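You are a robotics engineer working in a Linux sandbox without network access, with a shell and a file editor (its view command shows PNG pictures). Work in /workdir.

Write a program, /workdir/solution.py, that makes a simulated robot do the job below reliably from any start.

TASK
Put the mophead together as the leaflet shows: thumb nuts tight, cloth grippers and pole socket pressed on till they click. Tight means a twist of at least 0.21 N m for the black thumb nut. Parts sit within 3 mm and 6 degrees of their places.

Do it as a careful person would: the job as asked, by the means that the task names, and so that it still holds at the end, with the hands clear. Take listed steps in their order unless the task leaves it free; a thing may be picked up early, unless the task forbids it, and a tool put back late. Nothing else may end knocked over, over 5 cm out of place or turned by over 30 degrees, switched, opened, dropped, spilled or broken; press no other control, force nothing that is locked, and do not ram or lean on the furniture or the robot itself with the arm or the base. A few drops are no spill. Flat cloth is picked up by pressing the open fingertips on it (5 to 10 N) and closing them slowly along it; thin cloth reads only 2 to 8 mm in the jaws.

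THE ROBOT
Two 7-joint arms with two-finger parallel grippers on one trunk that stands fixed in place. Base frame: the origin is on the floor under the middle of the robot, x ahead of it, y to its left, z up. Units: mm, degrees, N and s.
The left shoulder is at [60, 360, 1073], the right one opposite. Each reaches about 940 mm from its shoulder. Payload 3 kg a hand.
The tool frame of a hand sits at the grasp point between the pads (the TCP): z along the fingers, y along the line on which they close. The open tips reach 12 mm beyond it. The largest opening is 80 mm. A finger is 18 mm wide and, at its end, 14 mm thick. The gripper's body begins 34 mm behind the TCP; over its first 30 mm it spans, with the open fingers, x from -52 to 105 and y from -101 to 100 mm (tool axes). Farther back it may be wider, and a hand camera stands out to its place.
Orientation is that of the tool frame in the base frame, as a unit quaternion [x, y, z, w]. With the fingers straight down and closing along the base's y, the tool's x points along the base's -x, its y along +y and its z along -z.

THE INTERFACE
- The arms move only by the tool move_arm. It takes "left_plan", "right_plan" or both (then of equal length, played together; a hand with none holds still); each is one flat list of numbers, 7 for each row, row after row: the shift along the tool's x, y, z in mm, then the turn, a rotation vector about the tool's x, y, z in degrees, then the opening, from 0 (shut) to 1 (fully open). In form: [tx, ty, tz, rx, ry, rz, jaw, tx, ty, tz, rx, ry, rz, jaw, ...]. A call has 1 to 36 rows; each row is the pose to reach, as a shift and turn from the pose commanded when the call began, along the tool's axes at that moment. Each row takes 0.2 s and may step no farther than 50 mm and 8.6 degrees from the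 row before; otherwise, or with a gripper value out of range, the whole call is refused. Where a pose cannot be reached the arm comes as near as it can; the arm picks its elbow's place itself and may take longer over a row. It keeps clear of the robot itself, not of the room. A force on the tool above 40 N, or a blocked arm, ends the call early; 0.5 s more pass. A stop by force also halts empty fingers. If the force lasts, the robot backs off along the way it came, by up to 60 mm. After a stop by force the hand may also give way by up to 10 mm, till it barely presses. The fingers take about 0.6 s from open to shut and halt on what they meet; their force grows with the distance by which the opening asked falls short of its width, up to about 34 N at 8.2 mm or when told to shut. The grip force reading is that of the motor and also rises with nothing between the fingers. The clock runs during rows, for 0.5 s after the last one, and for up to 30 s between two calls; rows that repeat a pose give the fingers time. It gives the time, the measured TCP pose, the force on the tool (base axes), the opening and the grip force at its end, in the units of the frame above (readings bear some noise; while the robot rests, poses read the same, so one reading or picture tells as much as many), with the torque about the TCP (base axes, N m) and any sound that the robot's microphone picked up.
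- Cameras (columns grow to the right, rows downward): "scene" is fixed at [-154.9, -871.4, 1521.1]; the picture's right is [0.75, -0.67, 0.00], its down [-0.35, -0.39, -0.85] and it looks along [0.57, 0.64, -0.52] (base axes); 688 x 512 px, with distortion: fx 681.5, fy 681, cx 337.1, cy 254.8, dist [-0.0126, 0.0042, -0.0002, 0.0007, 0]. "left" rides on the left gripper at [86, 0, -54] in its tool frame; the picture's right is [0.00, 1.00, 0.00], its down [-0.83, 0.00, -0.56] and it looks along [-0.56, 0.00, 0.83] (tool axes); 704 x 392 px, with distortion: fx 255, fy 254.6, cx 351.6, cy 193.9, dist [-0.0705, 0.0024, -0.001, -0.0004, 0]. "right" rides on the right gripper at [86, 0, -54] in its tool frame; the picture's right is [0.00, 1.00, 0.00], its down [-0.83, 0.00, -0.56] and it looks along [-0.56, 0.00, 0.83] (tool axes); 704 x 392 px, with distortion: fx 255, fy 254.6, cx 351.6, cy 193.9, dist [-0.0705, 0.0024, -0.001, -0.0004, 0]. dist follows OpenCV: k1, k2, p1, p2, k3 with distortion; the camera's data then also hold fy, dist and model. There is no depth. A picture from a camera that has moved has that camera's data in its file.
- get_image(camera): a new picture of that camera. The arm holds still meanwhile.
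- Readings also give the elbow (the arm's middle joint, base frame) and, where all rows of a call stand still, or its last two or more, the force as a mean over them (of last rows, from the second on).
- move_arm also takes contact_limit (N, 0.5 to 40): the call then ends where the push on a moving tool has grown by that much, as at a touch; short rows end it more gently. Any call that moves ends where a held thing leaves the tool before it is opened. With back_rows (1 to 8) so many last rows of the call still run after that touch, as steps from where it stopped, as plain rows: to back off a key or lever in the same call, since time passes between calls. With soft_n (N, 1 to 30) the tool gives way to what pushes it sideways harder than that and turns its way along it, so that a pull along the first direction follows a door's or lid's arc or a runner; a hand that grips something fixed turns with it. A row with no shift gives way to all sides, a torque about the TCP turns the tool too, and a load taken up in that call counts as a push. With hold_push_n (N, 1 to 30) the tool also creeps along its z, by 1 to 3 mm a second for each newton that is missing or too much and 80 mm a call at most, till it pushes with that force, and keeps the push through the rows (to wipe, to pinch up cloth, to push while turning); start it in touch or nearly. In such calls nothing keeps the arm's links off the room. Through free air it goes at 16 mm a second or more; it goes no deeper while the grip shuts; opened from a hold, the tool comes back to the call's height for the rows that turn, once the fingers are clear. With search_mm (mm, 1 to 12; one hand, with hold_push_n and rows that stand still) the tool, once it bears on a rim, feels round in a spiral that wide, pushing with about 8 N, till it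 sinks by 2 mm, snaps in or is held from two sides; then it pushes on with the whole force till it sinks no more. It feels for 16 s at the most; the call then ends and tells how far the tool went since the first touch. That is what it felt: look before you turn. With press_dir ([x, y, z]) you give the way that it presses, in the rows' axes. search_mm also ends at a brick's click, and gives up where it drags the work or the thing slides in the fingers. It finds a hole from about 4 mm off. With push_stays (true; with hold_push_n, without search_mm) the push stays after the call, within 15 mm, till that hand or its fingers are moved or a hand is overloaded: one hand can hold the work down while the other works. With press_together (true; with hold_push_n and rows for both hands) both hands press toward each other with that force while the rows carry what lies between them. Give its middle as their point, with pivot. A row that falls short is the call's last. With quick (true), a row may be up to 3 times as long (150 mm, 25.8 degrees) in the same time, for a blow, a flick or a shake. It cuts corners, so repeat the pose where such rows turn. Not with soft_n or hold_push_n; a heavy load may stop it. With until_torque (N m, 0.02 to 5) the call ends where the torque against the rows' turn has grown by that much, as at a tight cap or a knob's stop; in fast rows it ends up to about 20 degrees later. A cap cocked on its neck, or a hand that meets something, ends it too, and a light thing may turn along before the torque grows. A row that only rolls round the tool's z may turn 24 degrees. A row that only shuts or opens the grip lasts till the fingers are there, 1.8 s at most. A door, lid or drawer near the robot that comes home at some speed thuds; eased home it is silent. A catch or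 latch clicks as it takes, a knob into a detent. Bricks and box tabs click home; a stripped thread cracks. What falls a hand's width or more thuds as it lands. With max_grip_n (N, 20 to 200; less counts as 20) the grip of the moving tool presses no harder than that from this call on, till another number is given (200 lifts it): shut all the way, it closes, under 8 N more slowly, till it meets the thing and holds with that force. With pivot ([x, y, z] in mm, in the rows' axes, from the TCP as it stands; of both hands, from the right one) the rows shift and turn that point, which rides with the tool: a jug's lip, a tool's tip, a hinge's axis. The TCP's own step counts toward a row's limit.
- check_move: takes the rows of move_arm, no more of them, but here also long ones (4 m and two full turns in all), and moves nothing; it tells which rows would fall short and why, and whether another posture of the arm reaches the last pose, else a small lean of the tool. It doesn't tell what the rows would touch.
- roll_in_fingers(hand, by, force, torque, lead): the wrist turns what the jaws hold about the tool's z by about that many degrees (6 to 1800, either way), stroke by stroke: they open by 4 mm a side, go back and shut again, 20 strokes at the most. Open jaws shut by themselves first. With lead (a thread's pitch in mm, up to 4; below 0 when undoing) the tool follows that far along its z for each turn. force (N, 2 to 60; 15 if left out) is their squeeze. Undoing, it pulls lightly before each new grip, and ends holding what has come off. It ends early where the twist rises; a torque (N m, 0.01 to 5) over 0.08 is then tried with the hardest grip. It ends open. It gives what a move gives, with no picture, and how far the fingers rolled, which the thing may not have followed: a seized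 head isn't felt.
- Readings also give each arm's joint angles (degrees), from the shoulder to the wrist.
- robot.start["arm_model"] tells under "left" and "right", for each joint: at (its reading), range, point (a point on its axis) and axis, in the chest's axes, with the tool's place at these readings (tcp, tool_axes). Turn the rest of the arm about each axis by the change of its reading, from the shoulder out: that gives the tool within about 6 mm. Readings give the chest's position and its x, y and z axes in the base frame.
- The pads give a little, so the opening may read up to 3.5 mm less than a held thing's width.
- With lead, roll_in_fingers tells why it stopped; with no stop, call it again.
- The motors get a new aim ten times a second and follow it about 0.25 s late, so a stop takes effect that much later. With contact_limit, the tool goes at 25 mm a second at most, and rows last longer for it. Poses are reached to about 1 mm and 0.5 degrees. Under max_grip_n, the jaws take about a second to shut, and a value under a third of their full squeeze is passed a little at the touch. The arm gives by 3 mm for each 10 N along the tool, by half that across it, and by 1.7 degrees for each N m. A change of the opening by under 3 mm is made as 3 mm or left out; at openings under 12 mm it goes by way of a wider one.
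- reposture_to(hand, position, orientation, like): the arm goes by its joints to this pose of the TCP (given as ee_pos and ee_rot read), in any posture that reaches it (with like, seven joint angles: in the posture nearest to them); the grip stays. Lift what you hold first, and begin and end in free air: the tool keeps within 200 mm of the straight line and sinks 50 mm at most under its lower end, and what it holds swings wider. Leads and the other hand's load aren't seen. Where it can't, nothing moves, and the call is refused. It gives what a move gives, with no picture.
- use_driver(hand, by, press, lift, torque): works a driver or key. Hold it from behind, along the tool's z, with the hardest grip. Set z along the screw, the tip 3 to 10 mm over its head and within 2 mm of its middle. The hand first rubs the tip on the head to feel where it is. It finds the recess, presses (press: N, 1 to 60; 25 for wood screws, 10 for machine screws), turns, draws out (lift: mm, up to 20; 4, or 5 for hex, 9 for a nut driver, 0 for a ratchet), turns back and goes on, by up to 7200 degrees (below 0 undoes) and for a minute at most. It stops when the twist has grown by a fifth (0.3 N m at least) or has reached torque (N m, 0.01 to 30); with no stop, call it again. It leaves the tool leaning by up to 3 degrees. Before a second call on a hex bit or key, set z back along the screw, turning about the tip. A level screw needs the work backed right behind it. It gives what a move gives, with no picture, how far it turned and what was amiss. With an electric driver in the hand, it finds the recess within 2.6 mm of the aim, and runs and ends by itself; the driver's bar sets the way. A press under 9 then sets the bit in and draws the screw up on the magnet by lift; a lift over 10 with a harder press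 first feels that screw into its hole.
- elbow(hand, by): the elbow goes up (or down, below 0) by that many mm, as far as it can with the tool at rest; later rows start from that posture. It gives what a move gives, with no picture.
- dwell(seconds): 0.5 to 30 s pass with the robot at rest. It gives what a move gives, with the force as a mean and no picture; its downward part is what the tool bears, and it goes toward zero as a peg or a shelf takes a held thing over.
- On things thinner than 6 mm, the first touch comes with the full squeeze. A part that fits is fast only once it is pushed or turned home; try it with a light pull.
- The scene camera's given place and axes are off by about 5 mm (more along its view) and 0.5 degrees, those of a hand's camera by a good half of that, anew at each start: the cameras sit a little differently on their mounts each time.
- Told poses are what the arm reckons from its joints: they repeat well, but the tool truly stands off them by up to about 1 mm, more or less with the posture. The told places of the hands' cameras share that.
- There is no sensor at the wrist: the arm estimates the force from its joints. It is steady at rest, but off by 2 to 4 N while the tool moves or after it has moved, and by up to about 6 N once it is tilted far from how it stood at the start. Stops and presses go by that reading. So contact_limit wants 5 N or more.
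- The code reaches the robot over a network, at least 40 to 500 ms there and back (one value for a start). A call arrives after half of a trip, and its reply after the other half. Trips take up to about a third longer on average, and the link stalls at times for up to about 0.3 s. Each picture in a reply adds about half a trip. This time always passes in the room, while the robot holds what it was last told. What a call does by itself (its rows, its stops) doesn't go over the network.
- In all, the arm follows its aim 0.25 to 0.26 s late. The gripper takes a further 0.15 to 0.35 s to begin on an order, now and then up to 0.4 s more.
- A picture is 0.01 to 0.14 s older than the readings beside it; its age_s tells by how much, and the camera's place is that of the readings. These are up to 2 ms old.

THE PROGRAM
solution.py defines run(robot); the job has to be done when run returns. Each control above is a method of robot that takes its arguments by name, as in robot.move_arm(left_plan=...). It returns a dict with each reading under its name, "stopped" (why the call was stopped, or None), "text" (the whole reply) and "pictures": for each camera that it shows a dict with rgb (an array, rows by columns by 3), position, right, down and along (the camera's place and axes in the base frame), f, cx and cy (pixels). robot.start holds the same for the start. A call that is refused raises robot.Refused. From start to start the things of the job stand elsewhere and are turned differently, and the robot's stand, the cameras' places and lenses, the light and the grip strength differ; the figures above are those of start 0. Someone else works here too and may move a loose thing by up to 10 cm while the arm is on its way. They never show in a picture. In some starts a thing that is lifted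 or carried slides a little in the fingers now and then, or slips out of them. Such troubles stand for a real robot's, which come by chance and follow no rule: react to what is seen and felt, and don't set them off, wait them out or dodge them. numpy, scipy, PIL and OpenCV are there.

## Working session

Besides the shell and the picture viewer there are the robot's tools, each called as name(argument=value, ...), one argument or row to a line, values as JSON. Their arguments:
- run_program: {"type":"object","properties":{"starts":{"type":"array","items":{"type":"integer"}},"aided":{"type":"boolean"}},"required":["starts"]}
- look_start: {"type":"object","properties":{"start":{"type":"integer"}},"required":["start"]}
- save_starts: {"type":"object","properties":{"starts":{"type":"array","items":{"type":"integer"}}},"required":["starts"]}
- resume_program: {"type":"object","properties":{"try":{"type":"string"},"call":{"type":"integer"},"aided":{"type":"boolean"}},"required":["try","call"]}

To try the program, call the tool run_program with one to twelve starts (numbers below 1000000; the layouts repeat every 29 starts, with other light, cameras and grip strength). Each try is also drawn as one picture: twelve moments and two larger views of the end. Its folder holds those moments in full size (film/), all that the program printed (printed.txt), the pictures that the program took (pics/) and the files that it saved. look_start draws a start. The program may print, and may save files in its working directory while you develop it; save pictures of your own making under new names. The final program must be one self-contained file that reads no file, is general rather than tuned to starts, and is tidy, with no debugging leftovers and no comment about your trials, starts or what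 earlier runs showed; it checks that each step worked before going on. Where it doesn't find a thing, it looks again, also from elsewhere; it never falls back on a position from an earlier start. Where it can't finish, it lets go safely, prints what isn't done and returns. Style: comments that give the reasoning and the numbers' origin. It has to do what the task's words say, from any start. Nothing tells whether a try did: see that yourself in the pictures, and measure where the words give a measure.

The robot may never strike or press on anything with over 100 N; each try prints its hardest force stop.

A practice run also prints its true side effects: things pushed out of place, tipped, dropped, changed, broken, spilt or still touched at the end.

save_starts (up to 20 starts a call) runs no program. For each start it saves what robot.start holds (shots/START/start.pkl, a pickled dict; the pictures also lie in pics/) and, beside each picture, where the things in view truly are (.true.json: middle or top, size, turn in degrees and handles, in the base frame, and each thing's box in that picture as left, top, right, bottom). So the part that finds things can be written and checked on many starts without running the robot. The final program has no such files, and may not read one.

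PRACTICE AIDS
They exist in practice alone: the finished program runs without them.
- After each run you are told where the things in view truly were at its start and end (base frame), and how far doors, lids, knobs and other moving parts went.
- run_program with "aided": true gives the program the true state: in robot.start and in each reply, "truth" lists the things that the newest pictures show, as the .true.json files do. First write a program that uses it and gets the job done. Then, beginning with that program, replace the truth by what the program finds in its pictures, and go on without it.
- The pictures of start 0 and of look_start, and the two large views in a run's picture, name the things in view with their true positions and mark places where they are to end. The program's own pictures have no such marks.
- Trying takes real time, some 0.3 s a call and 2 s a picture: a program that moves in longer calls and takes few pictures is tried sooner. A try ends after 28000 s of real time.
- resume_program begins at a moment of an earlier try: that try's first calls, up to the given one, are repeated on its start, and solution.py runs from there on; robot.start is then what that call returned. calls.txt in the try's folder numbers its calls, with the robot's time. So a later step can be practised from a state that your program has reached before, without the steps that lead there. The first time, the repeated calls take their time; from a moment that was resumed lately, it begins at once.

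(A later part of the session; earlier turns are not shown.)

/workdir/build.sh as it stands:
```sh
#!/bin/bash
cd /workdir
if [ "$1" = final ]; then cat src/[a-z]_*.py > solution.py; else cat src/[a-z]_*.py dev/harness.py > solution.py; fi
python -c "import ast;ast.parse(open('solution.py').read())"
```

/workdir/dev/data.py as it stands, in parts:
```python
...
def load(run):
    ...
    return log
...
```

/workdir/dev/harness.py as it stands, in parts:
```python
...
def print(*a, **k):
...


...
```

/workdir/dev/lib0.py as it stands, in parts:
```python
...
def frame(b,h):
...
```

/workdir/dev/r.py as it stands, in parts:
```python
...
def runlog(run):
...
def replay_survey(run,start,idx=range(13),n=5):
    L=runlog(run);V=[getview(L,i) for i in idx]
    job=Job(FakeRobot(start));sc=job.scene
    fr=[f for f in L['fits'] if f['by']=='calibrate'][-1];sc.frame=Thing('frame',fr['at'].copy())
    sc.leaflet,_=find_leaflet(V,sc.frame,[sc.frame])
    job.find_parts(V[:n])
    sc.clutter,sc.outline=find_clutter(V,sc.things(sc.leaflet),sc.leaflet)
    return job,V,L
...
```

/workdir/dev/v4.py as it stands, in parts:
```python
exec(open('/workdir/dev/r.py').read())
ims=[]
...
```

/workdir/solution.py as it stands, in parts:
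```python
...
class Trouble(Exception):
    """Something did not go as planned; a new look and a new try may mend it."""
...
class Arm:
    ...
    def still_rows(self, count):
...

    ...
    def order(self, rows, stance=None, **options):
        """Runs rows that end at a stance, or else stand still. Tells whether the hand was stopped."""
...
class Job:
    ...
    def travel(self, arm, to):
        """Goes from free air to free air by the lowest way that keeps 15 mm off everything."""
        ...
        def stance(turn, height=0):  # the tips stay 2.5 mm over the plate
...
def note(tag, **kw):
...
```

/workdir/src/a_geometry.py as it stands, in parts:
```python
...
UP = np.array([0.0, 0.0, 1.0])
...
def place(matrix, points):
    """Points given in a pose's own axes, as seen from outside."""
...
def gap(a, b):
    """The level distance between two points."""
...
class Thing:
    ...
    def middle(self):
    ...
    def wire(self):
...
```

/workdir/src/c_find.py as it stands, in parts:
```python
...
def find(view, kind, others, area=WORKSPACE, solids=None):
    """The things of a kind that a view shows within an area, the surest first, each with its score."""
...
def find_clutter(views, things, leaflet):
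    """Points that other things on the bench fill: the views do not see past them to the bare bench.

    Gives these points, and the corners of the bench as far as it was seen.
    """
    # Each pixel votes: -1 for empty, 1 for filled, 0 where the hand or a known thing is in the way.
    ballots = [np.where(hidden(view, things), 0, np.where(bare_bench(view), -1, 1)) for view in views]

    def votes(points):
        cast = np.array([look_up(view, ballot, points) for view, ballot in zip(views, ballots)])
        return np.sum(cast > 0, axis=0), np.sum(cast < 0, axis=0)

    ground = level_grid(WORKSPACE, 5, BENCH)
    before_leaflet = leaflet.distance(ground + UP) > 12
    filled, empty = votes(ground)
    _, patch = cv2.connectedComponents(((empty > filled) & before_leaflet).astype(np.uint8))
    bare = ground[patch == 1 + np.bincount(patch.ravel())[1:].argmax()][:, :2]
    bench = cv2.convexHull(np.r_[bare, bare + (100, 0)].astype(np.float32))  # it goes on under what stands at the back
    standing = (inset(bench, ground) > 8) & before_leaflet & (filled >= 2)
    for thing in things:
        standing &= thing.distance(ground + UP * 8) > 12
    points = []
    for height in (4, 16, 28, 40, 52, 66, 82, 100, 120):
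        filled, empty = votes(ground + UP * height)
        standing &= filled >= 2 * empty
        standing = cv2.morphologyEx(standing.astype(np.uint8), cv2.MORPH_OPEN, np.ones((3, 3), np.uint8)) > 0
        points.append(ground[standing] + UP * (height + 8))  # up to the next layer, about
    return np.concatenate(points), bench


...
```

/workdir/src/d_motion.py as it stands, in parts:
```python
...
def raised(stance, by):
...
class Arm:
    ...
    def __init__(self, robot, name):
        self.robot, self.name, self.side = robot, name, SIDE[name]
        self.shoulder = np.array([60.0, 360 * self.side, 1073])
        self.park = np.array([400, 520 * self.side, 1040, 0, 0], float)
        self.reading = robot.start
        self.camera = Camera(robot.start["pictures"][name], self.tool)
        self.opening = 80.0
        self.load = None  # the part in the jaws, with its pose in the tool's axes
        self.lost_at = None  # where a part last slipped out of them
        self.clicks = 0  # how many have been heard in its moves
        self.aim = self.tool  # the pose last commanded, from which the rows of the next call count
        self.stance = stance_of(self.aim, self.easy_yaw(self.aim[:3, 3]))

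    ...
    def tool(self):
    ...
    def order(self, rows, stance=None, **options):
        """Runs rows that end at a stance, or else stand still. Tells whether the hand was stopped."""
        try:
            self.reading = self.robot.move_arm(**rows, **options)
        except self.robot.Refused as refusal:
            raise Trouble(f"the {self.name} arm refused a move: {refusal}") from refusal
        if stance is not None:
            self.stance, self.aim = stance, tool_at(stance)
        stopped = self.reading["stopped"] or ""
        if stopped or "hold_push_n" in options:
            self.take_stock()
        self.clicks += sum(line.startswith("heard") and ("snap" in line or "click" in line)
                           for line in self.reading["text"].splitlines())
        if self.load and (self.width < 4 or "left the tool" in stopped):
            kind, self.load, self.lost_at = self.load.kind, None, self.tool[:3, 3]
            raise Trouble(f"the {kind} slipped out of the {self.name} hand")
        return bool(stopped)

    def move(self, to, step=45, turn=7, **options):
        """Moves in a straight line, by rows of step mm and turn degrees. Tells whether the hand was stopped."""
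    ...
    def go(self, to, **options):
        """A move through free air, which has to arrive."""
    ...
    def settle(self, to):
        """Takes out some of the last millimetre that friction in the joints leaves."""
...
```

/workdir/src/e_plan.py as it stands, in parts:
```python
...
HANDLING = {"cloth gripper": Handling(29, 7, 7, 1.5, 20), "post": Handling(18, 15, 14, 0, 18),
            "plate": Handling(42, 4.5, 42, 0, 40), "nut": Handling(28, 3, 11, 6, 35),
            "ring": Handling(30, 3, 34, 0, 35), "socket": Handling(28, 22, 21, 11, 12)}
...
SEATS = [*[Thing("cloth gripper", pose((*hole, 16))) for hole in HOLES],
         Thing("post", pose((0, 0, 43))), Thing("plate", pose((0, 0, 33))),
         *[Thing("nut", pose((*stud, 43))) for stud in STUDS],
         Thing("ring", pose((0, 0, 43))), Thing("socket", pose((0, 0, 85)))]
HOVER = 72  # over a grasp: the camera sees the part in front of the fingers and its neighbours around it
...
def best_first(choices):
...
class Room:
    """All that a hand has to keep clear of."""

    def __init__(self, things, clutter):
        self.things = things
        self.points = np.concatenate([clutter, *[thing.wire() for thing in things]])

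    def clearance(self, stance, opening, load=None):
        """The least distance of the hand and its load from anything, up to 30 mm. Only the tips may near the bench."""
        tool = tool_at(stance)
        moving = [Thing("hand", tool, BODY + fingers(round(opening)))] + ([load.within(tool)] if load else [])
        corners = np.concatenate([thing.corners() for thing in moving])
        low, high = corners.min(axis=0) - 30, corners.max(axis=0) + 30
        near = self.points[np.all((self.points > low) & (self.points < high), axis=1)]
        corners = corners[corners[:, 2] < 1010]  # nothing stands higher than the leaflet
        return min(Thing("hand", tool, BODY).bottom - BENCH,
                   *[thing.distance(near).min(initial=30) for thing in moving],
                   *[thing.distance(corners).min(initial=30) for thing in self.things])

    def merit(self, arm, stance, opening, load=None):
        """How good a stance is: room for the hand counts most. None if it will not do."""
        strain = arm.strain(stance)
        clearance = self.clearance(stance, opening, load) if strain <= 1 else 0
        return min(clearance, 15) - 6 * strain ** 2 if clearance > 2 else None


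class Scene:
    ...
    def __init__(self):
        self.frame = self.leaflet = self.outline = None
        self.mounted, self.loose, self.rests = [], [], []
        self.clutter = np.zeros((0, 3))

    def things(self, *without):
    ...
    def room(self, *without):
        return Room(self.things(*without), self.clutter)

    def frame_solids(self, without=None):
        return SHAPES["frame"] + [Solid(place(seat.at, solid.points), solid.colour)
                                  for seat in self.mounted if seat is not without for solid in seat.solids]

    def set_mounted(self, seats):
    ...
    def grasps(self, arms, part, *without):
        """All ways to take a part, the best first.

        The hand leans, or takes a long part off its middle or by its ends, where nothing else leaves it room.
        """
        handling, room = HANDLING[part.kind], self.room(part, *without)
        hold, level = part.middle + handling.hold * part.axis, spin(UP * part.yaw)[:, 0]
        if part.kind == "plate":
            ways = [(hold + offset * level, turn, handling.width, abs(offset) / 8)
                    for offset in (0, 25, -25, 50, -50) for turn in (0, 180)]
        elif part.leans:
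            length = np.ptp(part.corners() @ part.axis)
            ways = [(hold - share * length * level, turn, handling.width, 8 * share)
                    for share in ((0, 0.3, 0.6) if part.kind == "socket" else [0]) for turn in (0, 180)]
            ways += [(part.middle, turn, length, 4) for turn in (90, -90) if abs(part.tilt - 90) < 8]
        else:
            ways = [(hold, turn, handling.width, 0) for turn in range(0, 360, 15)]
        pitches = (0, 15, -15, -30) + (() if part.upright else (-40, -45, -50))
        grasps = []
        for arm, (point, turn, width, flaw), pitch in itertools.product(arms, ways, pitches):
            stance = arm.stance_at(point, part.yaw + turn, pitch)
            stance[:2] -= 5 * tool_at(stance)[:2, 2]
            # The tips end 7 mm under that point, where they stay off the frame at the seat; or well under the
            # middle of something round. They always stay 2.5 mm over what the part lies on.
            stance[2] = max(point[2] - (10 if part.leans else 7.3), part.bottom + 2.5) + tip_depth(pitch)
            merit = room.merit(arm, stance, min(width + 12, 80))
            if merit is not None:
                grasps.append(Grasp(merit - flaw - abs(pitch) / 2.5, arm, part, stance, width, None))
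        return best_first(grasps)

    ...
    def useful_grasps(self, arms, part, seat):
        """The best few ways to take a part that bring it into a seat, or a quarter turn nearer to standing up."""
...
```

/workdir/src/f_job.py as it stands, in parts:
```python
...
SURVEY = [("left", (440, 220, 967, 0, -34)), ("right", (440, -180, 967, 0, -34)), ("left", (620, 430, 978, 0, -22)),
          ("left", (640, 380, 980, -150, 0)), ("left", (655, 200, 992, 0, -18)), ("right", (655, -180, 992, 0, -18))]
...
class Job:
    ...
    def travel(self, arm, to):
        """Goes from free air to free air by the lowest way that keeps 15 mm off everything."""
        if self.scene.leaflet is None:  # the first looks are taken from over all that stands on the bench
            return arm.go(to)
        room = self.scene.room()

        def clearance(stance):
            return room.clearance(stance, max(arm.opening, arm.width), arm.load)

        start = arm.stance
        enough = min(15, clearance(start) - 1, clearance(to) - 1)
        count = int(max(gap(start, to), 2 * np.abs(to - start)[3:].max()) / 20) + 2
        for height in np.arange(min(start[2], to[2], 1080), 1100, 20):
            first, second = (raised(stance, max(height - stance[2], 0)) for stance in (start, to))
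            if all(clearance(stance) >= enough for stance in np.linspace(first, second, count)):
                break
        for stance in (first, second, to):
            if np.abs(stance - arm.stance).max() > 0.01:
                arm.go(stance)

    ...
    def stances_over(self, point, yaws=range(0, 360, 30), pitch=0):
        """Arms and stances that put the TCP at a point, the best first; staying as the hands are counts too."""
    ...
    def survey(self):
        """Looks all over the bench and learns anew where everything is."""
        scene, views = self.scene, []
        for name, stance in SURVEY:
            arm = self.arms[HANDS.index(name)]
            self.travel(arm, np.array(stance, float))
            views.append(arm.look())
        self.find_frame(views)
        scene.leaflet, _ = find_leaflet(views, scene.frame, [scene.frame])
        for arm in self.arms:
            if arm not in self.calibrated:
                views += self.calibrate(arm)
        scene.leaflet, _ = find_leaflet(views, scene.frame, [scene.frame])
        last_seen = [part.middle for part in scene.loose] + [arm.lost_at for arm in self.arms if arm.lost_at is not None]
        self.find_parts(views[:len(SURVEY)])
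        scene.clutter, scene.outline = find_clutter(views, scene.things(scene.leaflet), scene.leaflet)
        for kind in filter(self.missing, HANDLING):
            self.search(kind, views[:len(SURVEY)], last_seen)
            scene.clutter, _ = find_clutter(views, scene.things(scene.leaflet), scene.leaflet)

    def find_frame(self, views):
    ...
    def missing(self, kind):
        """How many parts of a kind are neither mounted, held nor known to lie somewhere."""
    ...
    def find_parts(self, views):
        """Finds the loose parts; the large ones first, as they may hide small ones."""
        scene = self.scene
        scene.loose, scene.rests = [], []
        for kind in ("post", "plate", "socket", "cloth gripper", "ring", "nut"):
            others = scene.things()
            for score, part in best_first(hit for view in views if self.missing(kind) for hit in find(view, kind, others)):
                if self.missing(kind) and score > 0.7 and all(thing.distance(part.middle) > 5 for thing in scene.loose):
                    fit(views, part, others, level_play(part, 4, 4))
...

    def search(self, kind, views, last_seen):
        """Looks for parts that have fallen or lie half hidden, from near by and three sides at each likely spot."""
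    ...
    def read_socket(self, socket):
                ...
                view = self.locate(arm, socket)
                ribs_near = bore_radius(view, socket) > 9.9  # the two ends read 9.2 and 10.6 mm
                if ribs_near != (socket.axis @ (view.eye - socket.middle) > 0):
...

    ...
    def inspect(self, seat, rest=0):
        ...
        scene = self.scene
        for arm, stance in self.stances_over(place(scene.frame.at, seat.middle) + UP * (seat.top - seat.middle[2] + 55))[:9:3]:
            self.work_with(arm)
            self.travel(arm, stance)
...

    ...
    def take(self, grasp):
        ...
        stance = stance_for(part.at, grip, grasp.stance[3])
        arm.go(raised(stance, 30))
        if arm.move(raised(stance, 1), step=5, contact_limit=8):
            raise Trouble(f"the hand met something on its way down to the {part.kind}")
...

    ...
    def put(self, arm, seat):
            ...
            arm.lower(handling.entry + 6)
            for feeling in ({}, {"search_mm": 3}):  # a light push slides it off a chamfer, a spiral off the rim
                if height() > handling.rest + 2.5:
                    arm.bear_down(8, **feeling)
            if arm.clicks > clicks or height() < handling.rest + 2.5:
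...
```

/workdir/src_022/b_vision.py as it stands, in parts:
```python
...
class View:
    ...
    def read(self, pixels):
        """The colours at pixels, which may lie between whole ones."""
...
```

View /workdir/pics/a.png

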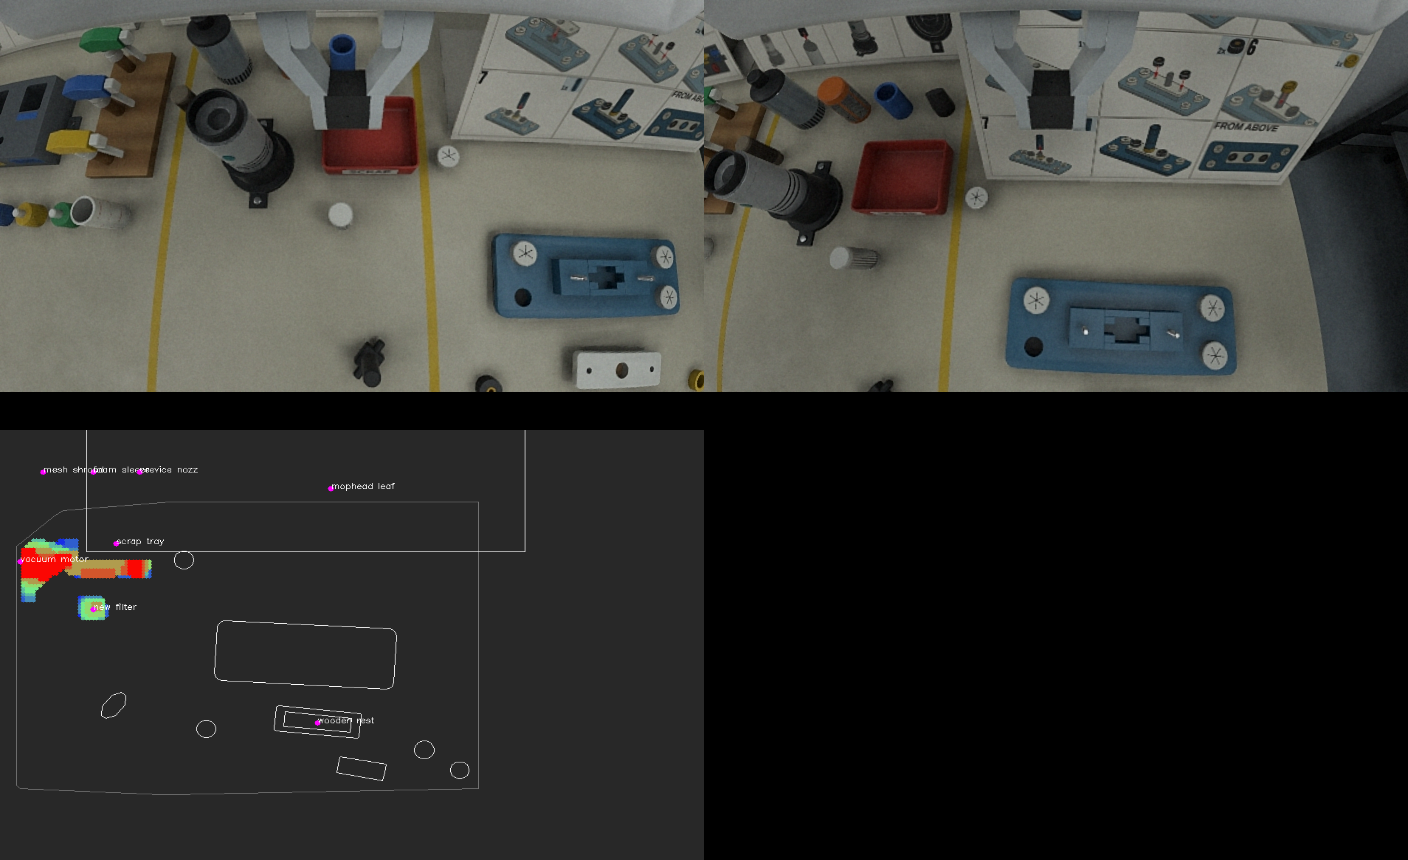

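```bash
cd /workdir && grep -v "find_parts" runs/023_start11/notes.txt | cut -c1-190 | awk -F'[[ ]' '$2>=197 && $2<=275'; grep -h "PLAN kind=socket\|bore\|torque\|PLAN kind=plate" runs/023_start11/notes.txt runs/023_start3/notes.txt | cut -c1-190;  grep -h "touch" runs/023_start3/notes.txt runs/023_start11/notes.txt| grep "'put'\|push" | awk '{print $1,$6,$7,$8,$9,$10,$11,$12,$13,$15,$16,$17,$18}' | cut -c1-130
```

```text
[215 t=334] touch by=['mount', 'set_down', 'lower'] hand=right z=744.37 force=[0.7, 0.1, 2.7] stopped=True w=41.50 went=[]
[218 t=336] PLAN kind=plate tilt=0.00 hand=right grasp=[ 361.8 -266.7  754.8   68.7    0. ] width=42 next=[513.8 -96.9 783.8  81.9   0. ] clearance=30.00
[220 t=338] locate kind=plate look=57 share=0.96 n=292 at=[ 361.8 -267.   744. ] moved=[-0.  -0.3  0. ] err=[-0.2 -0.   0. ]
[229 t=350] follow_frame kind=frame look=58 share=0.87 n=180 at=[515.  -97.7 740. ] moved=[ 1.3 -0.8  0. ] err=[0.  0.3 0. ]
[229 t=350] follow_load kind=plate look=58 share=0.66 n=401 at=[513.1 -96.7 845.5] moved=[-0.3  0.5  0. ] err=[0.1 0.3 0.5]
[234 t=354] follow_frame kind=frame look=59 share=0.92 n=319 at=[514.9 -97.4 740. ] moved=[-0.1  0.3  0. ] err=[-0.1  0.6  0. ]
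[234 t=354] follow_load kind=plate look=59 share=0.89 n=403 at=[515.6 -98.7 818.5] moved=[ 0. -0.  0.] err=[0.6 0.3 0.5]
[237 t=356] follow_frame kind=frame look=60 share=0.93 n=316 at=[515.  -97.5 740. ] moved=[ 0.1 -0.1  0. ] err=[-0.   0.5  0. ]
[237 t=356] follow_load kind=plate look=60 share=0.89 n=401 at=[515.  -97.4 819.2] moved=[0. 0. 0.] err=[ 0.  -0.4  0.2]
[239 t=360] touch by=['mount', 'put', 'lower'] hand=right z=791.42 force=[0.8, 1.3, 1.7] stopped=True w=41.00 went=[]
[240 t=361] touch by=['mount', 'put', 'bear_down'] hand=right z=789.02 force=[1.0, 0.8, 0.4] stopped=False w=41.00 went=[]
[241 t=379] touch by=['mount', 'put', 'bear_down'] hand=right z=772.52 force=[-0.9, 3.6, 8.6] stopped=False w=41.00 went=['ouch: [3.4, 0.9, -0.3]']
[246 t=384] follow_frame kind=frame look=61 share=0.84 n=816 at=[518.5 -97.6 740. ] moved=[ 3.5 -0.   0. ] err=[0.5 0.4 0. ]
[246 t=384] inspect kind=plate look=61 share=0.93 n=267 at=[519.2 -97.6 773. ] moved=[ 0.7 -0.1  0. ] err=[0.2 0.4 0. ]
[247 t=384] PLAN kind=nut tilt=0.00 hand=right grasp=[ 329.4 -142.6  754.7   60.     0. ] width=28 next=[ 512.4 -145.2  791.7   67.7    0. ] clearance=18.90
[251 t=391] locate kind=nut look=62 share=1.00 n=117 at=[ 330.7 -142.   746. ] moved=[1.2 0.6 0. ] err=[ 0.7 -0.   0. ]
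[260 t=401] follow_frame kind=frame look=63 share=0.85 n=625 at=[518.4 -97.5 740. ] moved=[-0.1  0.1  0. ] err=[0.4 0.5 0. ]
[260 t=401] follow_load kind=nut look=63 share=1.00 n=119 at=[ 512.7 -144.9  823.3] moved=[-0.1  0.5  0. ] err=[ 0.7  0.1 -0.7]
[263 t=403] follow_frame kind=frame look=64 share=0.82 n=640 at=[518.6 -97.4 740. ] moved=[0.2 0.1 0. ] err=[0.6 0.6 0. ]
[263 t=403] follow_load kind=nut look=64 share=1.00 n=114 at=[ 512.9 -145.3  797.5] moved=[0.  0.1 0. ] err=[-0.1  0.7 -0.5]
[264 t=404] touch by=['mount', 'put', 'lower'] hand=right z=792.60 force=[0.5, 0.9, 1.4] stopped=True w=27.00 went=[]
[265 t=406] touch by=['mount', 'put', 'bear_down'] hand=right z=789.00 force=[-0.3, -0.1, 0.4] stopped=False w=27.00 went=[]
[269 t=409] follow_frame kind=frame look=65 share=0.81 n=813 at=[518.4 -98.1 740. ] moved=[-0.1 -0.7  0. ] err=[ 0.4 -0.1  0. ]
[269 t=409] inspect kind=nut look=65 share=1.00 n=135 at=[ 512.3 -145.8  789. ] moved=[-0.1 -0.2  0. ] err=[0.3 0.2 0. ]
[273 t=418] follow_frame kind=frame look=66 share=0.80 n=491 at=[518.2 -97.6 740. ] moved=[-0.2  0.5  0. ] err=[0.2 0.4 0. ]
[275 t=421] touch by=['hold_frame', 'touch_down', 'lower'] hand=left z=769.00 force=[0.8, -1.2, 3.0] stopped=True w=0.00 went=[]
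[187 t=280] PLAN kind=plate tilt=0.00 hand=right grasp=[398.4 -41.3 766.8  91.    0. ] width=42 next=[522.1 -48.2 783.8  82.1   0. ] clearance=14.50
[218 t=336] PLAN kind=plate tilt=0.00 hand=right grasp=[ 361.8 -266.7  754.8   68.7    0. ] width=42 next=[513.8 -96.9 783.8  81.9   0. ] clearance=30.00
[388 t=652] torque swept=0.92 of=120.00 nut=159.00
[394 t=657] torque swept=0.20 of=120.00 nut=159.00
[540 t=943] torque swept=9.52 of=120.00 nut=58.00
[545 t=948] torque swept=8.60 of=120.00 nut=58.00
[584 t=1019] bore r=10.40
[586 t=1023] PLAN kind=socket tilt=90.00 hand=right grasp=[647.1 -76.2 756.3  -4.9   0. ] width=70.06 next=None clearance=8.66
[602 t=1050] bore r=11.00
[604 t=1054] PLAN kind=socket tilt=90.00 hand=right grasp=[568.3  92.  759.3 144.5 -45. ] width=28 next=45 clearance=11.79
[621 t=1082] bore r=10.75
[623 t=1087] PLAN kind=socket tilt=0.00 hand=left grasp=[565.9 110.2 802.  -61.1   0. ] width=28 next=[522.6 -97.7 852.  -41.3  -0. ] clearance=16.66
[184 t=242] PLAN kind=plate tilt=0.00 hand=right grasp=[480.7 -67.5 766.8  90.9   0. ] width=42 next=[590.3 -43.9 783.8  90.2   0. ] clearance=12.77
[339 t=528] torque swept=9.92 of=120.00 nut=-26.00
[344 t=535] torque swept=10.14 of=120.00 nut=-26.00
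[491 t=815] torque swept=14.85 of=120.00 nut=-89.00
[496 t=819] torque swept=2.26 of=120.00 nut=-88.00
[529 t=871] bore r=8.95
[532 t=876] PLAN kind=socket tilt=90.00 hand=right grasp=[679.8  -9.4 756.3 141.7   0. ] width=28 next=None clearance=3.60
[549 t=900] bore r=10.90
[551 t=904] PLAN kind=socket tilt=90.00 hand=left grasp=[ 487.4 -181.5  759.4 -110.1  -40. ] width=28 next=40 clearance=20.46
[566 t=928] bore r=10.95
[568 t=932] PLAN kind=socket tilt=0.00 hand=right grasp=[ 498.6 -159.2  802.    70.3    0. ] width=28 next=[590.2   4.8 852.   29.3   0. ] clearance=30.00
[49 'lower'] hand=right z=757.30 force=[-0.9, 1.5, 1.5] stopped=True w=28.50    
[58 'push'] hand=right z=776.40 force=[-10.4, -5.4, 27.1] stopped=False w=0.00    
[76 'lower'] hand=right z=757.20 force=[1.1, 0.3, 0.4] stopped=True w=28.80    
[86 'push'] hand=right z=776.20 force=[-9.0, -5.7, 28.9] stopped=False w=0.00    
[110 'lower'] hand=left z=757.30 force=[-3.2, 0.6, 5.2] stopped=False w=28.80    
[121 'push'] hand=left z=776.60 force=[-11.2, 4.7, 26.8] stopped=False w=0.00    
[142 'lower'] hand=left z=757.39 force=[-0.9, -0.5, 0.5] stopped=True w=28.80    
[153 'push'] hand=left z=776.60 force=[-4.9, 1.2, 6.7] stopped=True w=0.00    
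[178 'lower'] hand=left z=782.49 force=[-1.9, -1.3, 1.1] stopped=True w=17.90    
[201 'lower'] hand=right z=773.39 force=[-0.4, 1.6, 1.0] stopped=True w=41.40    
[221 'lower'] hand=right z=789.00 force=[0.3, 0.2, 1.2] stopped=True w=26.70    
[369 'lower'] hand=left z=788.70 force=[-0.6, 0.1, 1.9] stopped=True w=26.90    
[521 'lower'] hand=right z=783.10 force=[0.1, 1.0, 5.0] stopped=False w=28.50    
[588 'lower'] hand=right z=830.63 force=[0.2, 1.6, -0.2] stopped=True w=28.10    
[598 'push'] hand=right z=871.80 force=[0.2, -0.2, 4.6] stopped=True w=0.00    
[68 'lower'] hand=right z=757.41 force=[1.4, 0.8, 0.9] stopped=True w=28.50    
[77 'push'] hand=right z=776.20 force=[0.8, 0.6, 1.4] stopped=True w=0.00    
[95 'lower'] hand=right z=757.01 force=[1.1, 0.6, 0.8] stopped=True w=28.50    
[104 'push'] hand=right z=776.50 force=[-0.6, 0.7, 5.2] stopped=True w=0.00    
[122 'lower'] hand=left z=757.20 force=[0.2, -0.9, 2.3] stopped=True w=28.50    
[131 'push'] hand=left z=776.40 force=[-7.2, 8.8, 28.1] stopped=False w=0.00    
[149 'lower'] hand=left z=757.10 force=[0.7, -0.6, 1.7] stopped=True w=28.80    
[159 'push'] hand=left z=776.40 force=[0.4, -0.1, 1.2] stopped=True w=0.00    
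[180 'lower'] hand=right z=795.70 force=[0.5, -0.1, 0.1] stopped=True w=18.00    
[181 'bear_down'] hand=right z=795.60 force=[-1.6, -1.9, 7.3] stopped=False w=18.00    
[182 'bear_down'] hand=right z=782.80 force=[3.4, -0.2, -0.7] stopped=True w=18.00 [0.2, -0.7, -12.8]'] 
[239 'lower'] hand=right z=791.42 force=[0.8, 1.3, 1.7] stopped=True w=41.00    
[240 'bear_down'] hand=right z=789.02 force=[1.0, 0.8, 0.4] stopped=False w=41.00    
[241 'bear_down'] hand=right z=772.52 force=[-0.9, 3.6, 8.6] stopped=False w=41.00 [3.4, 0.9, -0.3]'] 
[264 'lower'] hand=right z=792.60 force=[0.5, 0.9, 1.4] stopped=True w=27.00    
[265 'bear_down'] hand=right z=789.00 force=[-0.3, -0.1, 0.4] stopped=False w=27.00    
[420 'lower'] hand=left z=789.00 force=[1.0, 0.0, 2.6] stopped=True w=26.80    
[572 'lower'] hand=right z=814.30 force=[0.7, -0.5, -0.1] stopped=True w=28.50    
[573 'bear_down'] hand=right z=808.70 force=[1.0, 0.7, 2.0] stopped=False w=28.50    
[574 'bear_down'] hand=right z=782.60 force=[-0.7, 6.6, 6.7] stopped=False w=28.50 [1.4, -1.5, -0.6]'] 
[638 'lower'] hand=left z=836.93 force=[0.3, 0.2, -1.1] stopped=True w=27.50    
[649 'push'] hand=left z=871.30 force=[-2.8, 3.3, 32.8] stopped=False w=0.00    
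```

```bash
cd /workdir && cat > dev/ed.py <<'E'
def edit(p, *pairs):
    p='/workdir/'+p
    s=open(p).read()
    for a,b in pairs:
        assert s.count(a)==1,(p,a,s.count(a))
        s=s.replace(a,b)
    open(p,'w').write(s)
E
python - <<'E'
exec(open('/workdir/dev/ed.py').read())
edit('src/c_find.py',
('''    Gives these points, and the corners of the bench as far as it was seen.
''','''    Over a broad thing they cannot, however low it is, so there the points over 40 mm are doubtful.
    Gives the sure points, the doubtful ones, and the corners of the bench as far as it was seen.
'''),
('''    points = []
    for height in (4,''','''    layers = {}
    for height in (4,'''),
('''        points.append(ground[standing] + UP * (height + 8))  # up to the next layer, about
    return np.concatenate(points), bench
''','''        layers[height + 8] = standing.copy()  # up to the next layer, about
    _, patch, sizes, _ = cv2.connectedComponentsWithStats(layers[12].astype(np.uint8))
    broad = sizes[patch, 2:4].max(axis=-1) * 5 > 70
    sure, doubtful = ([ground[layer & ((broad & (height > 40)) == doubt)] + UP * height
                       for height, layer in layers.items()] for doubt in (False, True))
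    return np.concatenate(sure), np.concatenate(doubtful), bench
'''))
edit('src/e_plan.py',
('''    def __init__(self, things, clutter):
        self.things = things
        self.points = np.concatenate([clutter, *[thing.wire() for thing in things]])

    def clearance(self, stance, opening, load=None):''','''    def __init__(self, things, clutter, doubtful):
        self.things = things
        self.sure = np.concatenate([clutter, *[thing.wire() for thing in things]])
        self.points = np.concatenate([self.sure, doubtful])

    def clearance(self, stance, opening, load=None, wary=True):'''),
('''        near = self.points[np.all((self.points > low) & (self.points < high), axis=1)]
''','''        points = self.points if wary else self.sure
        near = points[np.all((points > low) & (points < high), axis=1)]
'''),
('''        """How good a stance is: room for the hand counts most. None if it will not do."""
        strain = arm.strain(stance)
        clearance = self.clearance(stance, opening, load) if strain <= 1 else 0
        return min(clearance, 15) - 6 * strain ** 2 if clearance > 2 else None
''','''        """How good a stance is; None if it will not do. Room counts most, and doubtful room is the last resort."""
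        strain = arm.strain(stance)
        for wary in (True, False) if strain <= 1 else ():
            clearance = self.clearance(stance, opening, load, wary)
            if clearance > 2:
                return min(clearance, 15) - 6 * strain ** 2 - 40 * (not wary)
        return None
'''),
('''        self.clutter = np.zeros((0, 3))''','''        self.clutter = self.doubtful = np.zeros((0, 3))'''),
('''Room(self.things(*without), self.clutter)''','''Room(self.things(*without), self.clutter, self.doubtful)'''),
('''            ways = [(hold + offset * level, turn, handling.width, abs(offset) / 8)
                    for offset in (0, 25, -25, 50, -50) for turn in (0, 180)]''','''            ways = [(hold - offset * way * level, 90 - 90 * way, handling.width, offset / 4)  # not under the camera
                    for offset in (0, 25, 50) for way in (1, -1)]'''))
edit('src/f_job.py',
('''        last_seen = [part.middle for part in scene.loose] + [arm.lost_at for arm in self.arms if arm.lost_at is not None]
        self.find_parts(views[:len(SURVEY)])
        scene.clutter, scene.outline = find_clutter(views, scene.things(scene.leaflet), scene.leaflet)
        for kind in filter(self.missing, HANDLING):
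            self.search(kind, views[:len(SURVEY)], last_seen)
            scene.clutter, _ = find_clutter(views, scene.things(scene.leaflet), scene.leaflet)
''','''        last_seen = [part.middle for part in scene.loose] + [at for arm in self.arms for at in arm.lost_at]
        self.find_parts(views[:len(SURVEY)])
        scene.map_clutter(views)
        for kind in filter(self.missing, HANDLING):
            self.search(kind, views[:len(SURVEY)], last_seen)
            scene.map_clutter(views)
'''),
('''        enough = min(15, clearance(start) - 1, clearance(to) - 1)''','''        enough = np.clip(min(clearance(start), clearance(to)) - 1, 2, 15)'''),
('''        arm.go(raised(stance, 30))
        if arm.move(raised(stance, 1)''','''        arm.settle(raised(stance, HOVER))
        if arm.move(raised(stance, 1)'''),
('''            for feeling in ({}, {"search_mm": 3}):''','''            for feeling in ({"rows": 6 + handling.entry // 3}, {"search_mm": 3}):'''),
('''  # a light push slides it off a chamfer, a spiral off the rim
                if height() > handling.rest + 2.5:
''','''
                if height() > handling.rest + 2.5:  # a light push slides it off a chamfer, a spiral off a rim
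'''),
('> 9.9  # the two ends read 9.2 and 10.6 mm','> 9.8  # the two ends read about 9.1 and 10.7 mm'),
('''            for score, part in best_first(hit for view in views if self.missing(kind) for hit in find(view, kind, others)):
''','''            hits = [hit for view in views if self.missing(kind) for hit in find(view, kind, others)]
            for score, part in best_first(hits):
'''),
('''        for arm, stance in self.stances_over(place(scene.frame.at, seat.middle) + UP * (seat.top - seat.middle[2] + 55))[:9:3]:
''','''        for arm, stance in self.stances_over(place(scene.frame.at, (*seat.middle[:2], seat.top + 55)))[:9:3]:
'''))
edit('src/e_plan.py',('''    def frame_solids(self''','''    def map_clutter(self, views):
        self.clutter, self.doubtful, self.outline = find_clutter(views, self.things(self.leaflet), self.leaflet)

    def frame_solids(self'''))
edit('src/d_motion.py',('''        self.lost_at = None  # where a part last slipped out of them''','''        self.lost_at = []  # the way that the hand went while a part last slipped out of them'''),
('''        try:
            self.reading = self.robot.move_arm''','''        start = self.tool[:3, 3]
        try:
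            self.reading = self.robot.move_arm'''),
('''self.load.kind, None, self.tool[:3, 3]''','''self.load.kind, None, np.linspace(start, self.tool[:3, 3], 5)'''))
edit('dev/r.py',("sc.clutter,sc.outline=find_clutter(V,sc.things(sc.leaflet),sc.leaflet)","sc.map_clutter(V)"))
E
cat > dev/v3.py <<'E'
exec(open('/workdir/dev/r.py').read())
L=runlog('023_start2');n=len(L['looks'])
job,V,L=replay_survey('023_start2',2,idx=range(n-6,n),n=6)
sc=job.scene
p=[t for t in sc.loose if t.kind=='cloth gripper' and gap(t.middle,(682,302))<10][0]
print(len(sc.clutter),len(sc.doubtful))
for g in sc.grasps(job.arms,p)[:6]: print(round(g.merit,1),g.arm.name,g.stance,sc.room(p).clearance(g.stance,41,None,False))
job,V,L=replay_survey('023_start11',11,idx=range(14),n=6)
sc=job.scene;sc.loose=[t for t in sc.loose if t.kind not in('post','cloth gripper')];sc.set_mounted(SEATS[:5])
p=[t for t in sc.loose if t.kind=='plate'][0]
for g in sc.grasps(job.arms,p)[:6]: print(round(g.merit,1),g.arm.name,g.stance,sc.room(p).clearance(g.stance,54))
for g in sc.useful_grasps(job.arms,p,SEATS[5])[:6]: print(round(g.merit,1),g.arm.name,g.stance,g.next,sc.room(p).clearance(raised(g.next,6),50))
E
python dev/v3.py
```

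```text
1401 1548
-35.7 left [682.22 303.09 760.     0.     0.  ] 4.987366332316391
-41.9 left [680.93 303.09 762.04   0.    15.  ] 4.783334867047618
-44.2 left [680.97 303.42 762.04 -15.    15.  ] 2.2677454900321927
-44.9 left [680.97 302.75 762.04  15.    15.  ] 2.2677454900321927
-51.2 left [ 679.81  302.44  763.1  -165.    -30.  ] 4.327055119725077
-51.5 left [ 679.72  303.09  763.1  -180.    -30.  ] 4.96759816687106
5.5 right [399.48 -91.54 766.77  91.07   0.  ] 5.500087429126779
5.5 left [399.48 -91.54 766.77 -88.93   0.  ] 5.500087429126779
2.0 left [398.54 -41.55 766.77 -88.93   0.  ] 14.499999999999943
-0.5 right [399.45 -90.25 768.81  91.07 -15.  ] 5.500087429126836
-0.6 right [399.5  -92.84 768.81  91.07  15.  ] 5.500087429126779
-0.8 left [399.45 -90.25 768.81 -88.93  15.  ] 5.500087429126836
11.6 right [399.48 -91.54 766.77  91.07   0.  ] [514.65 -97.31 783.77  82.4    0.  ] 8.969999999999981
10.6 left [399.48 -91.54 766.77 -88.93   0.  ] [514.65 -97.31 783.77 -97.6    0.  ] 8.969999999999981
7.5 left [398.54 -41.55 766.77 -88.93   0.  ] [521.27 -47.75 783.77 -97.6    0.  ] 8.969999999999981
5.4 right [ 399.95 -116.54  766.77   91.07    0.  ] [ 511.34 -122.09  783.77   82.4     0.  ] 8.969999999999981
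4.4 left [399.01 -66.55 766.77 -88.93   0.  ] [517.96 -72.53 783.77 -97.6    0.  ] 8.969999999999981
4.1 right [399.45 -90.25 768.81  91.07 -15.  ] [514.82 -96.02 785.81  82.4  -15.  ] 7.548046462436968
```

```bash
cd /workdir && cat > dev/drop.py <<'E'

# ===== development: drop each part once on its way to the seat =====
DROP = dict(done=set(), rng=None)
_put = Job.put
def put(self, arm, seat):
    if DROP['rng'] is None: DROP['rng'] = np.random.default_rng(int(self.scene.frame.middle[0] * 10) + SEED)
    rng = DROP['rng']
    if id(seat) in DROP['done'] or SEATS.index(seat) not in DROP_AT: return _put(self, arm, seat)
    DROP['done'].add(id(seat))
    goal = place(self.scene.frame.at, seat.middle)
    f = rng.uniform(0, 0.95)
    to = arm.stance.copy(); to[:2] += f * (goal[:2] - to[:2]); to[2] += 25 * f; to[4] = rng.choice([0, 0, -25, 20])
    self.travel(arm, to)
    way = np.r_[goal[:2] - to[:2], 0, 0, 0]; way *= rng.uniform(0, 25) / np.linalg.norm(way)
    arm.opening = 70
    arm.move(to + 5 * way, step=np.linalg.norm(way) + .1)
    note('DROP', kind=seat.kind, at=to)
    arm.opening = 0
    arm.order(arm.still_rows(6))
    raise Trouble('not dropped')
Job.put = put
SEED = 0
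DROP_AT = range(10)
E
./build.sh; cat dev/drop.py >> solution.py; python -c "import solution"
```

```text
(no output)
```

run_program(
  starts=[6,7],
  aided=true,
)

```text
start 6: the program ran to its end; ended at 1419 s after 681 calls; force stops 0; side effects: none; picture: runs/024_start6/film.png
truly, at the start (base frame, mm): mop frame middle [643.0, -85.0, 764.0], turned 90.0 degrees; swivel post middle [622.0, 174.0, 768.0], turned -51.0 degrees; keeper plate middle [460.0, -45.0, 756.0], turned -90.0 degrees; yellow marker ring middle [474.0, 90.0, 746.0], turned 4.0 degrees; pole socket middle [508.0, -233.0, 754.0], turned -49.0 degrees; black thumb nut middle [616.0, 107.0, 746.0], turned -15.0 degrees; black thumb nut middle [525.0, 84.0, 746.0], turned 58.0 degrees; cloth gripper middle [549.0, -96.0, 748.0], turned 44.0 degrees; cloth gripper middle [479.0, -143.0, 748.0], turned 73.0 degrees; cloth gripper middle [430.0, -231.0, 748.0], turned 27.0 degrees; cloth gripper middle [518.0, 26.0, 748.0], turned -25.0 degrees; new filter middle [650.0, 290.0, 770.0], turned -90.0 degrees; wooden rest middle [460.0, -45.0, 746.0], turned -90.0 degrees; mophead leaflet middle [837.0, -39.0, 873.0], turned -88.0 degrees; vacuum motor unit middle [730.0, 400.0, 808.0], turned -90.0 degrees; scrap tray middle [760.0, 255.0, 755.0], turned -90.0 degrees
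truly, at the end (base frame, mm): mop frame middle [641.0, -86.0, 764.0], turned 90.0 degrees; swivel post middle [641.0, -86.0, 783.0], turned 90.0 degrees; keeper plate middle [596.0, -74.0, 759.0], turned -91.0 degrees; yellow marker ring middle [474.0, 90.0, 746.0], turned 4.0 degrees; pole socket middle [508.0, -233.0, 754.0], turned -49.0 degrees; black thumb nut middle [613.0, 116.0, 746.0], turned -22.0 degrees; black thumb nut middle [525.0, 84.0, 746.0], turned 58.0 degrees; cloth gripper middle [667.0, 17.0, 756.0], turned -174.0 degrees; cloth gripper middle [668.0, -189.0, 756.0], turned 59.0 degrees; cloth gripper middle [616.0, -189.0, 756.0], turned 11.0 degrees; cloth gripper middle [615.0, 17.0, 756.0], turned 172.0 degrees; vacuum motor unit middle [730.0, 400.0, 808.0], turned -90.0 degrees; new filter middle [650.0, 290.0, 770.0], turned -90.0 degrees
[38] Looking again: the cloth gripper slipped out of the right hand.
[86] Looking again: the cloth gripper slipped out of the right hand.
[150] Looking again: the cloth gripper slipped out of the left hand.
[242] Looking again: the cloth gripper is not where it was seen.
[269] Looking again: the cloth gripper slipped out of the left hand.
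[287] Looking again: the cloth gripper is not where it was seen.
[355] Looking again: the post slipped out of the left hand.
[452] Looking again: the plate slipped out of the left hand.
[477] Looking again: no hand can get at the plate.
[502] Looking again: no hand can get at the plate.
[527] Looking again: no hand can get at the plate.
[552] Looking again: no hand can get at the plate.
[577] Looking again: no hand can get at the plate.
[602] Looking again: no hand can get at the plate.
[627] Looking again: no hand can get at the plate.
[652] Looking again: no hand can get at the plate.
[679] Looking again: no hand can get at the plate.
[681] Not done: plate, nut, nut, ring, socket
END calls 681 time 1419.2 cpu 319 looks 187

start 7: the program ran to its end; ended at 4339 s after 2020 calls; force stops 0; side effects: none; picture: runs/024_start7/film.png
truly, at the start (base frame, mm): mop frame middle [630.0, -4.0, 764.0], turned -88.0 degrees; swivel post middle [494.0, 118.0, 768.0], turned -97.0 degrees; keeper plate middle [481.0, -40.0, 756.0], turned -119.0 degrees; yellow marker ring middle [598.0, -208.0, 746.0], turned 96.0 degrees; pole socket middle [738.0, -187.0, 754.0], turned -21.0 degrees; black thumb nut middle [439.0, 118.0, 746.0], turned 101.0 degrees; black thumb nut middle [468.0, -173.0, 746.0], turned -112.0 degrees; cloth gripper middle [738.0, -47.0, 748.0], turned -1.0 degrees; cloth gripper middle [734.0, 163.0, 748.0], turned 60.0 degrees; cloth gripper middle [504.0, 308.0, 748.0], turned 55.0 degrees; cloth gripper middle [735.0, 30.0, 748.0], turned -168.0 degrees; new filter middle [700.0, 340.0, 770.0], turned -90.0 degrees; wooden rest middle [481.0, -40.0, 746.0], turned -119.0 degrees; vacuum motor unit middle [780.0,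 450.0, 808.0], turned -90.0 degrees; scrap tray middle [810.0, 305.0, 755.0], turned -90.0 degrees; mophead leaflet middle [896.0, 3.0, 873.0], turned -88.0 degrees
truly, at the end (base frame, mm): mop frame middle [638.0, 2.0, 764.0], turned -88.0 degrees; swivel post middle [638.0, 1.0, 783.0], turned 92.0 degrees; keeper plate middle [637.0, 1.0, 773.0], turned -87.0 degrees; yellow marker ring middle [598.0, -208.0, 746.0], turned 96.0 degrees; pole socket middle [738.0, -187.0, 754.0], turned -21.0 degrees; black thumb nut middle [640.0, -46.0, 783.0], turned 87.0 degrees; black thumb nut middle [635.0, 49.0, 783.0], turned -165.0 degrees; cloth gripper middle [668.0, -100.0, 756.0], turned 62.0 degrees; cloth gripper middle [660.0, 106.0, 756.0], turned -86.0 degrees; cloth gripper middle [608.0, 104.0, 756.0], turned 110.0 degrees; cloth gripper middle [616.0, -102.0, 756.0], turned 166.0 degrees; dosing cup middle [705.0, 645.0, 768.0], turned -90.0 degrees; new filter middle [700.0, 340.0, 770.0], turned -90.0 degrees
[42] Looking again: the cloth gripper slipped out of the right hand.
[94] Looking again: the cloth gripper slipped out of the right hand.
[152] Looking again: the cloth gripper slipped out of the left hand.
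[224] Looking again: the cloth gripper is not where it was seen.
[250] Looking again: the cloth gripper slipped out of the left hand.
[294] Looking again: the cloth gripper does not go into its place.
[311] Looking again: the cloth gripper slipped out of the left hand.
[362] Looking again: the cloth gripper is not where it was seen.
[418] Looking again: the post slipped out of the left hand.
[514] Looking again: the plate slipped out of the right hand.
[540] Looking again: the plate has slid in the jaws.
[595] Looking again: the nut slipped out of the right hand.
[816] Looking again: no loose nut is to be seen.
[841] Looking again: no hand can get at the nut.
[866] Looking again: no hand can get at the nut.
[891] Looking again: no hand can get at the nut.
[957] Looking again: the nut slipped out of the right hand.
[1190] Looking again: the nut does not get tight.
[1395] Looking again: the nut does not get tight.
[1598] Looking again: the nut does not get tight.
[1806] Looking again: the nut does not get tight.
[2016] Looking again: the nut does not get tight.
[2020] Not done: nut, ring, socket
END calls 2020 time 4338.9 cpu 359 looks 310
```

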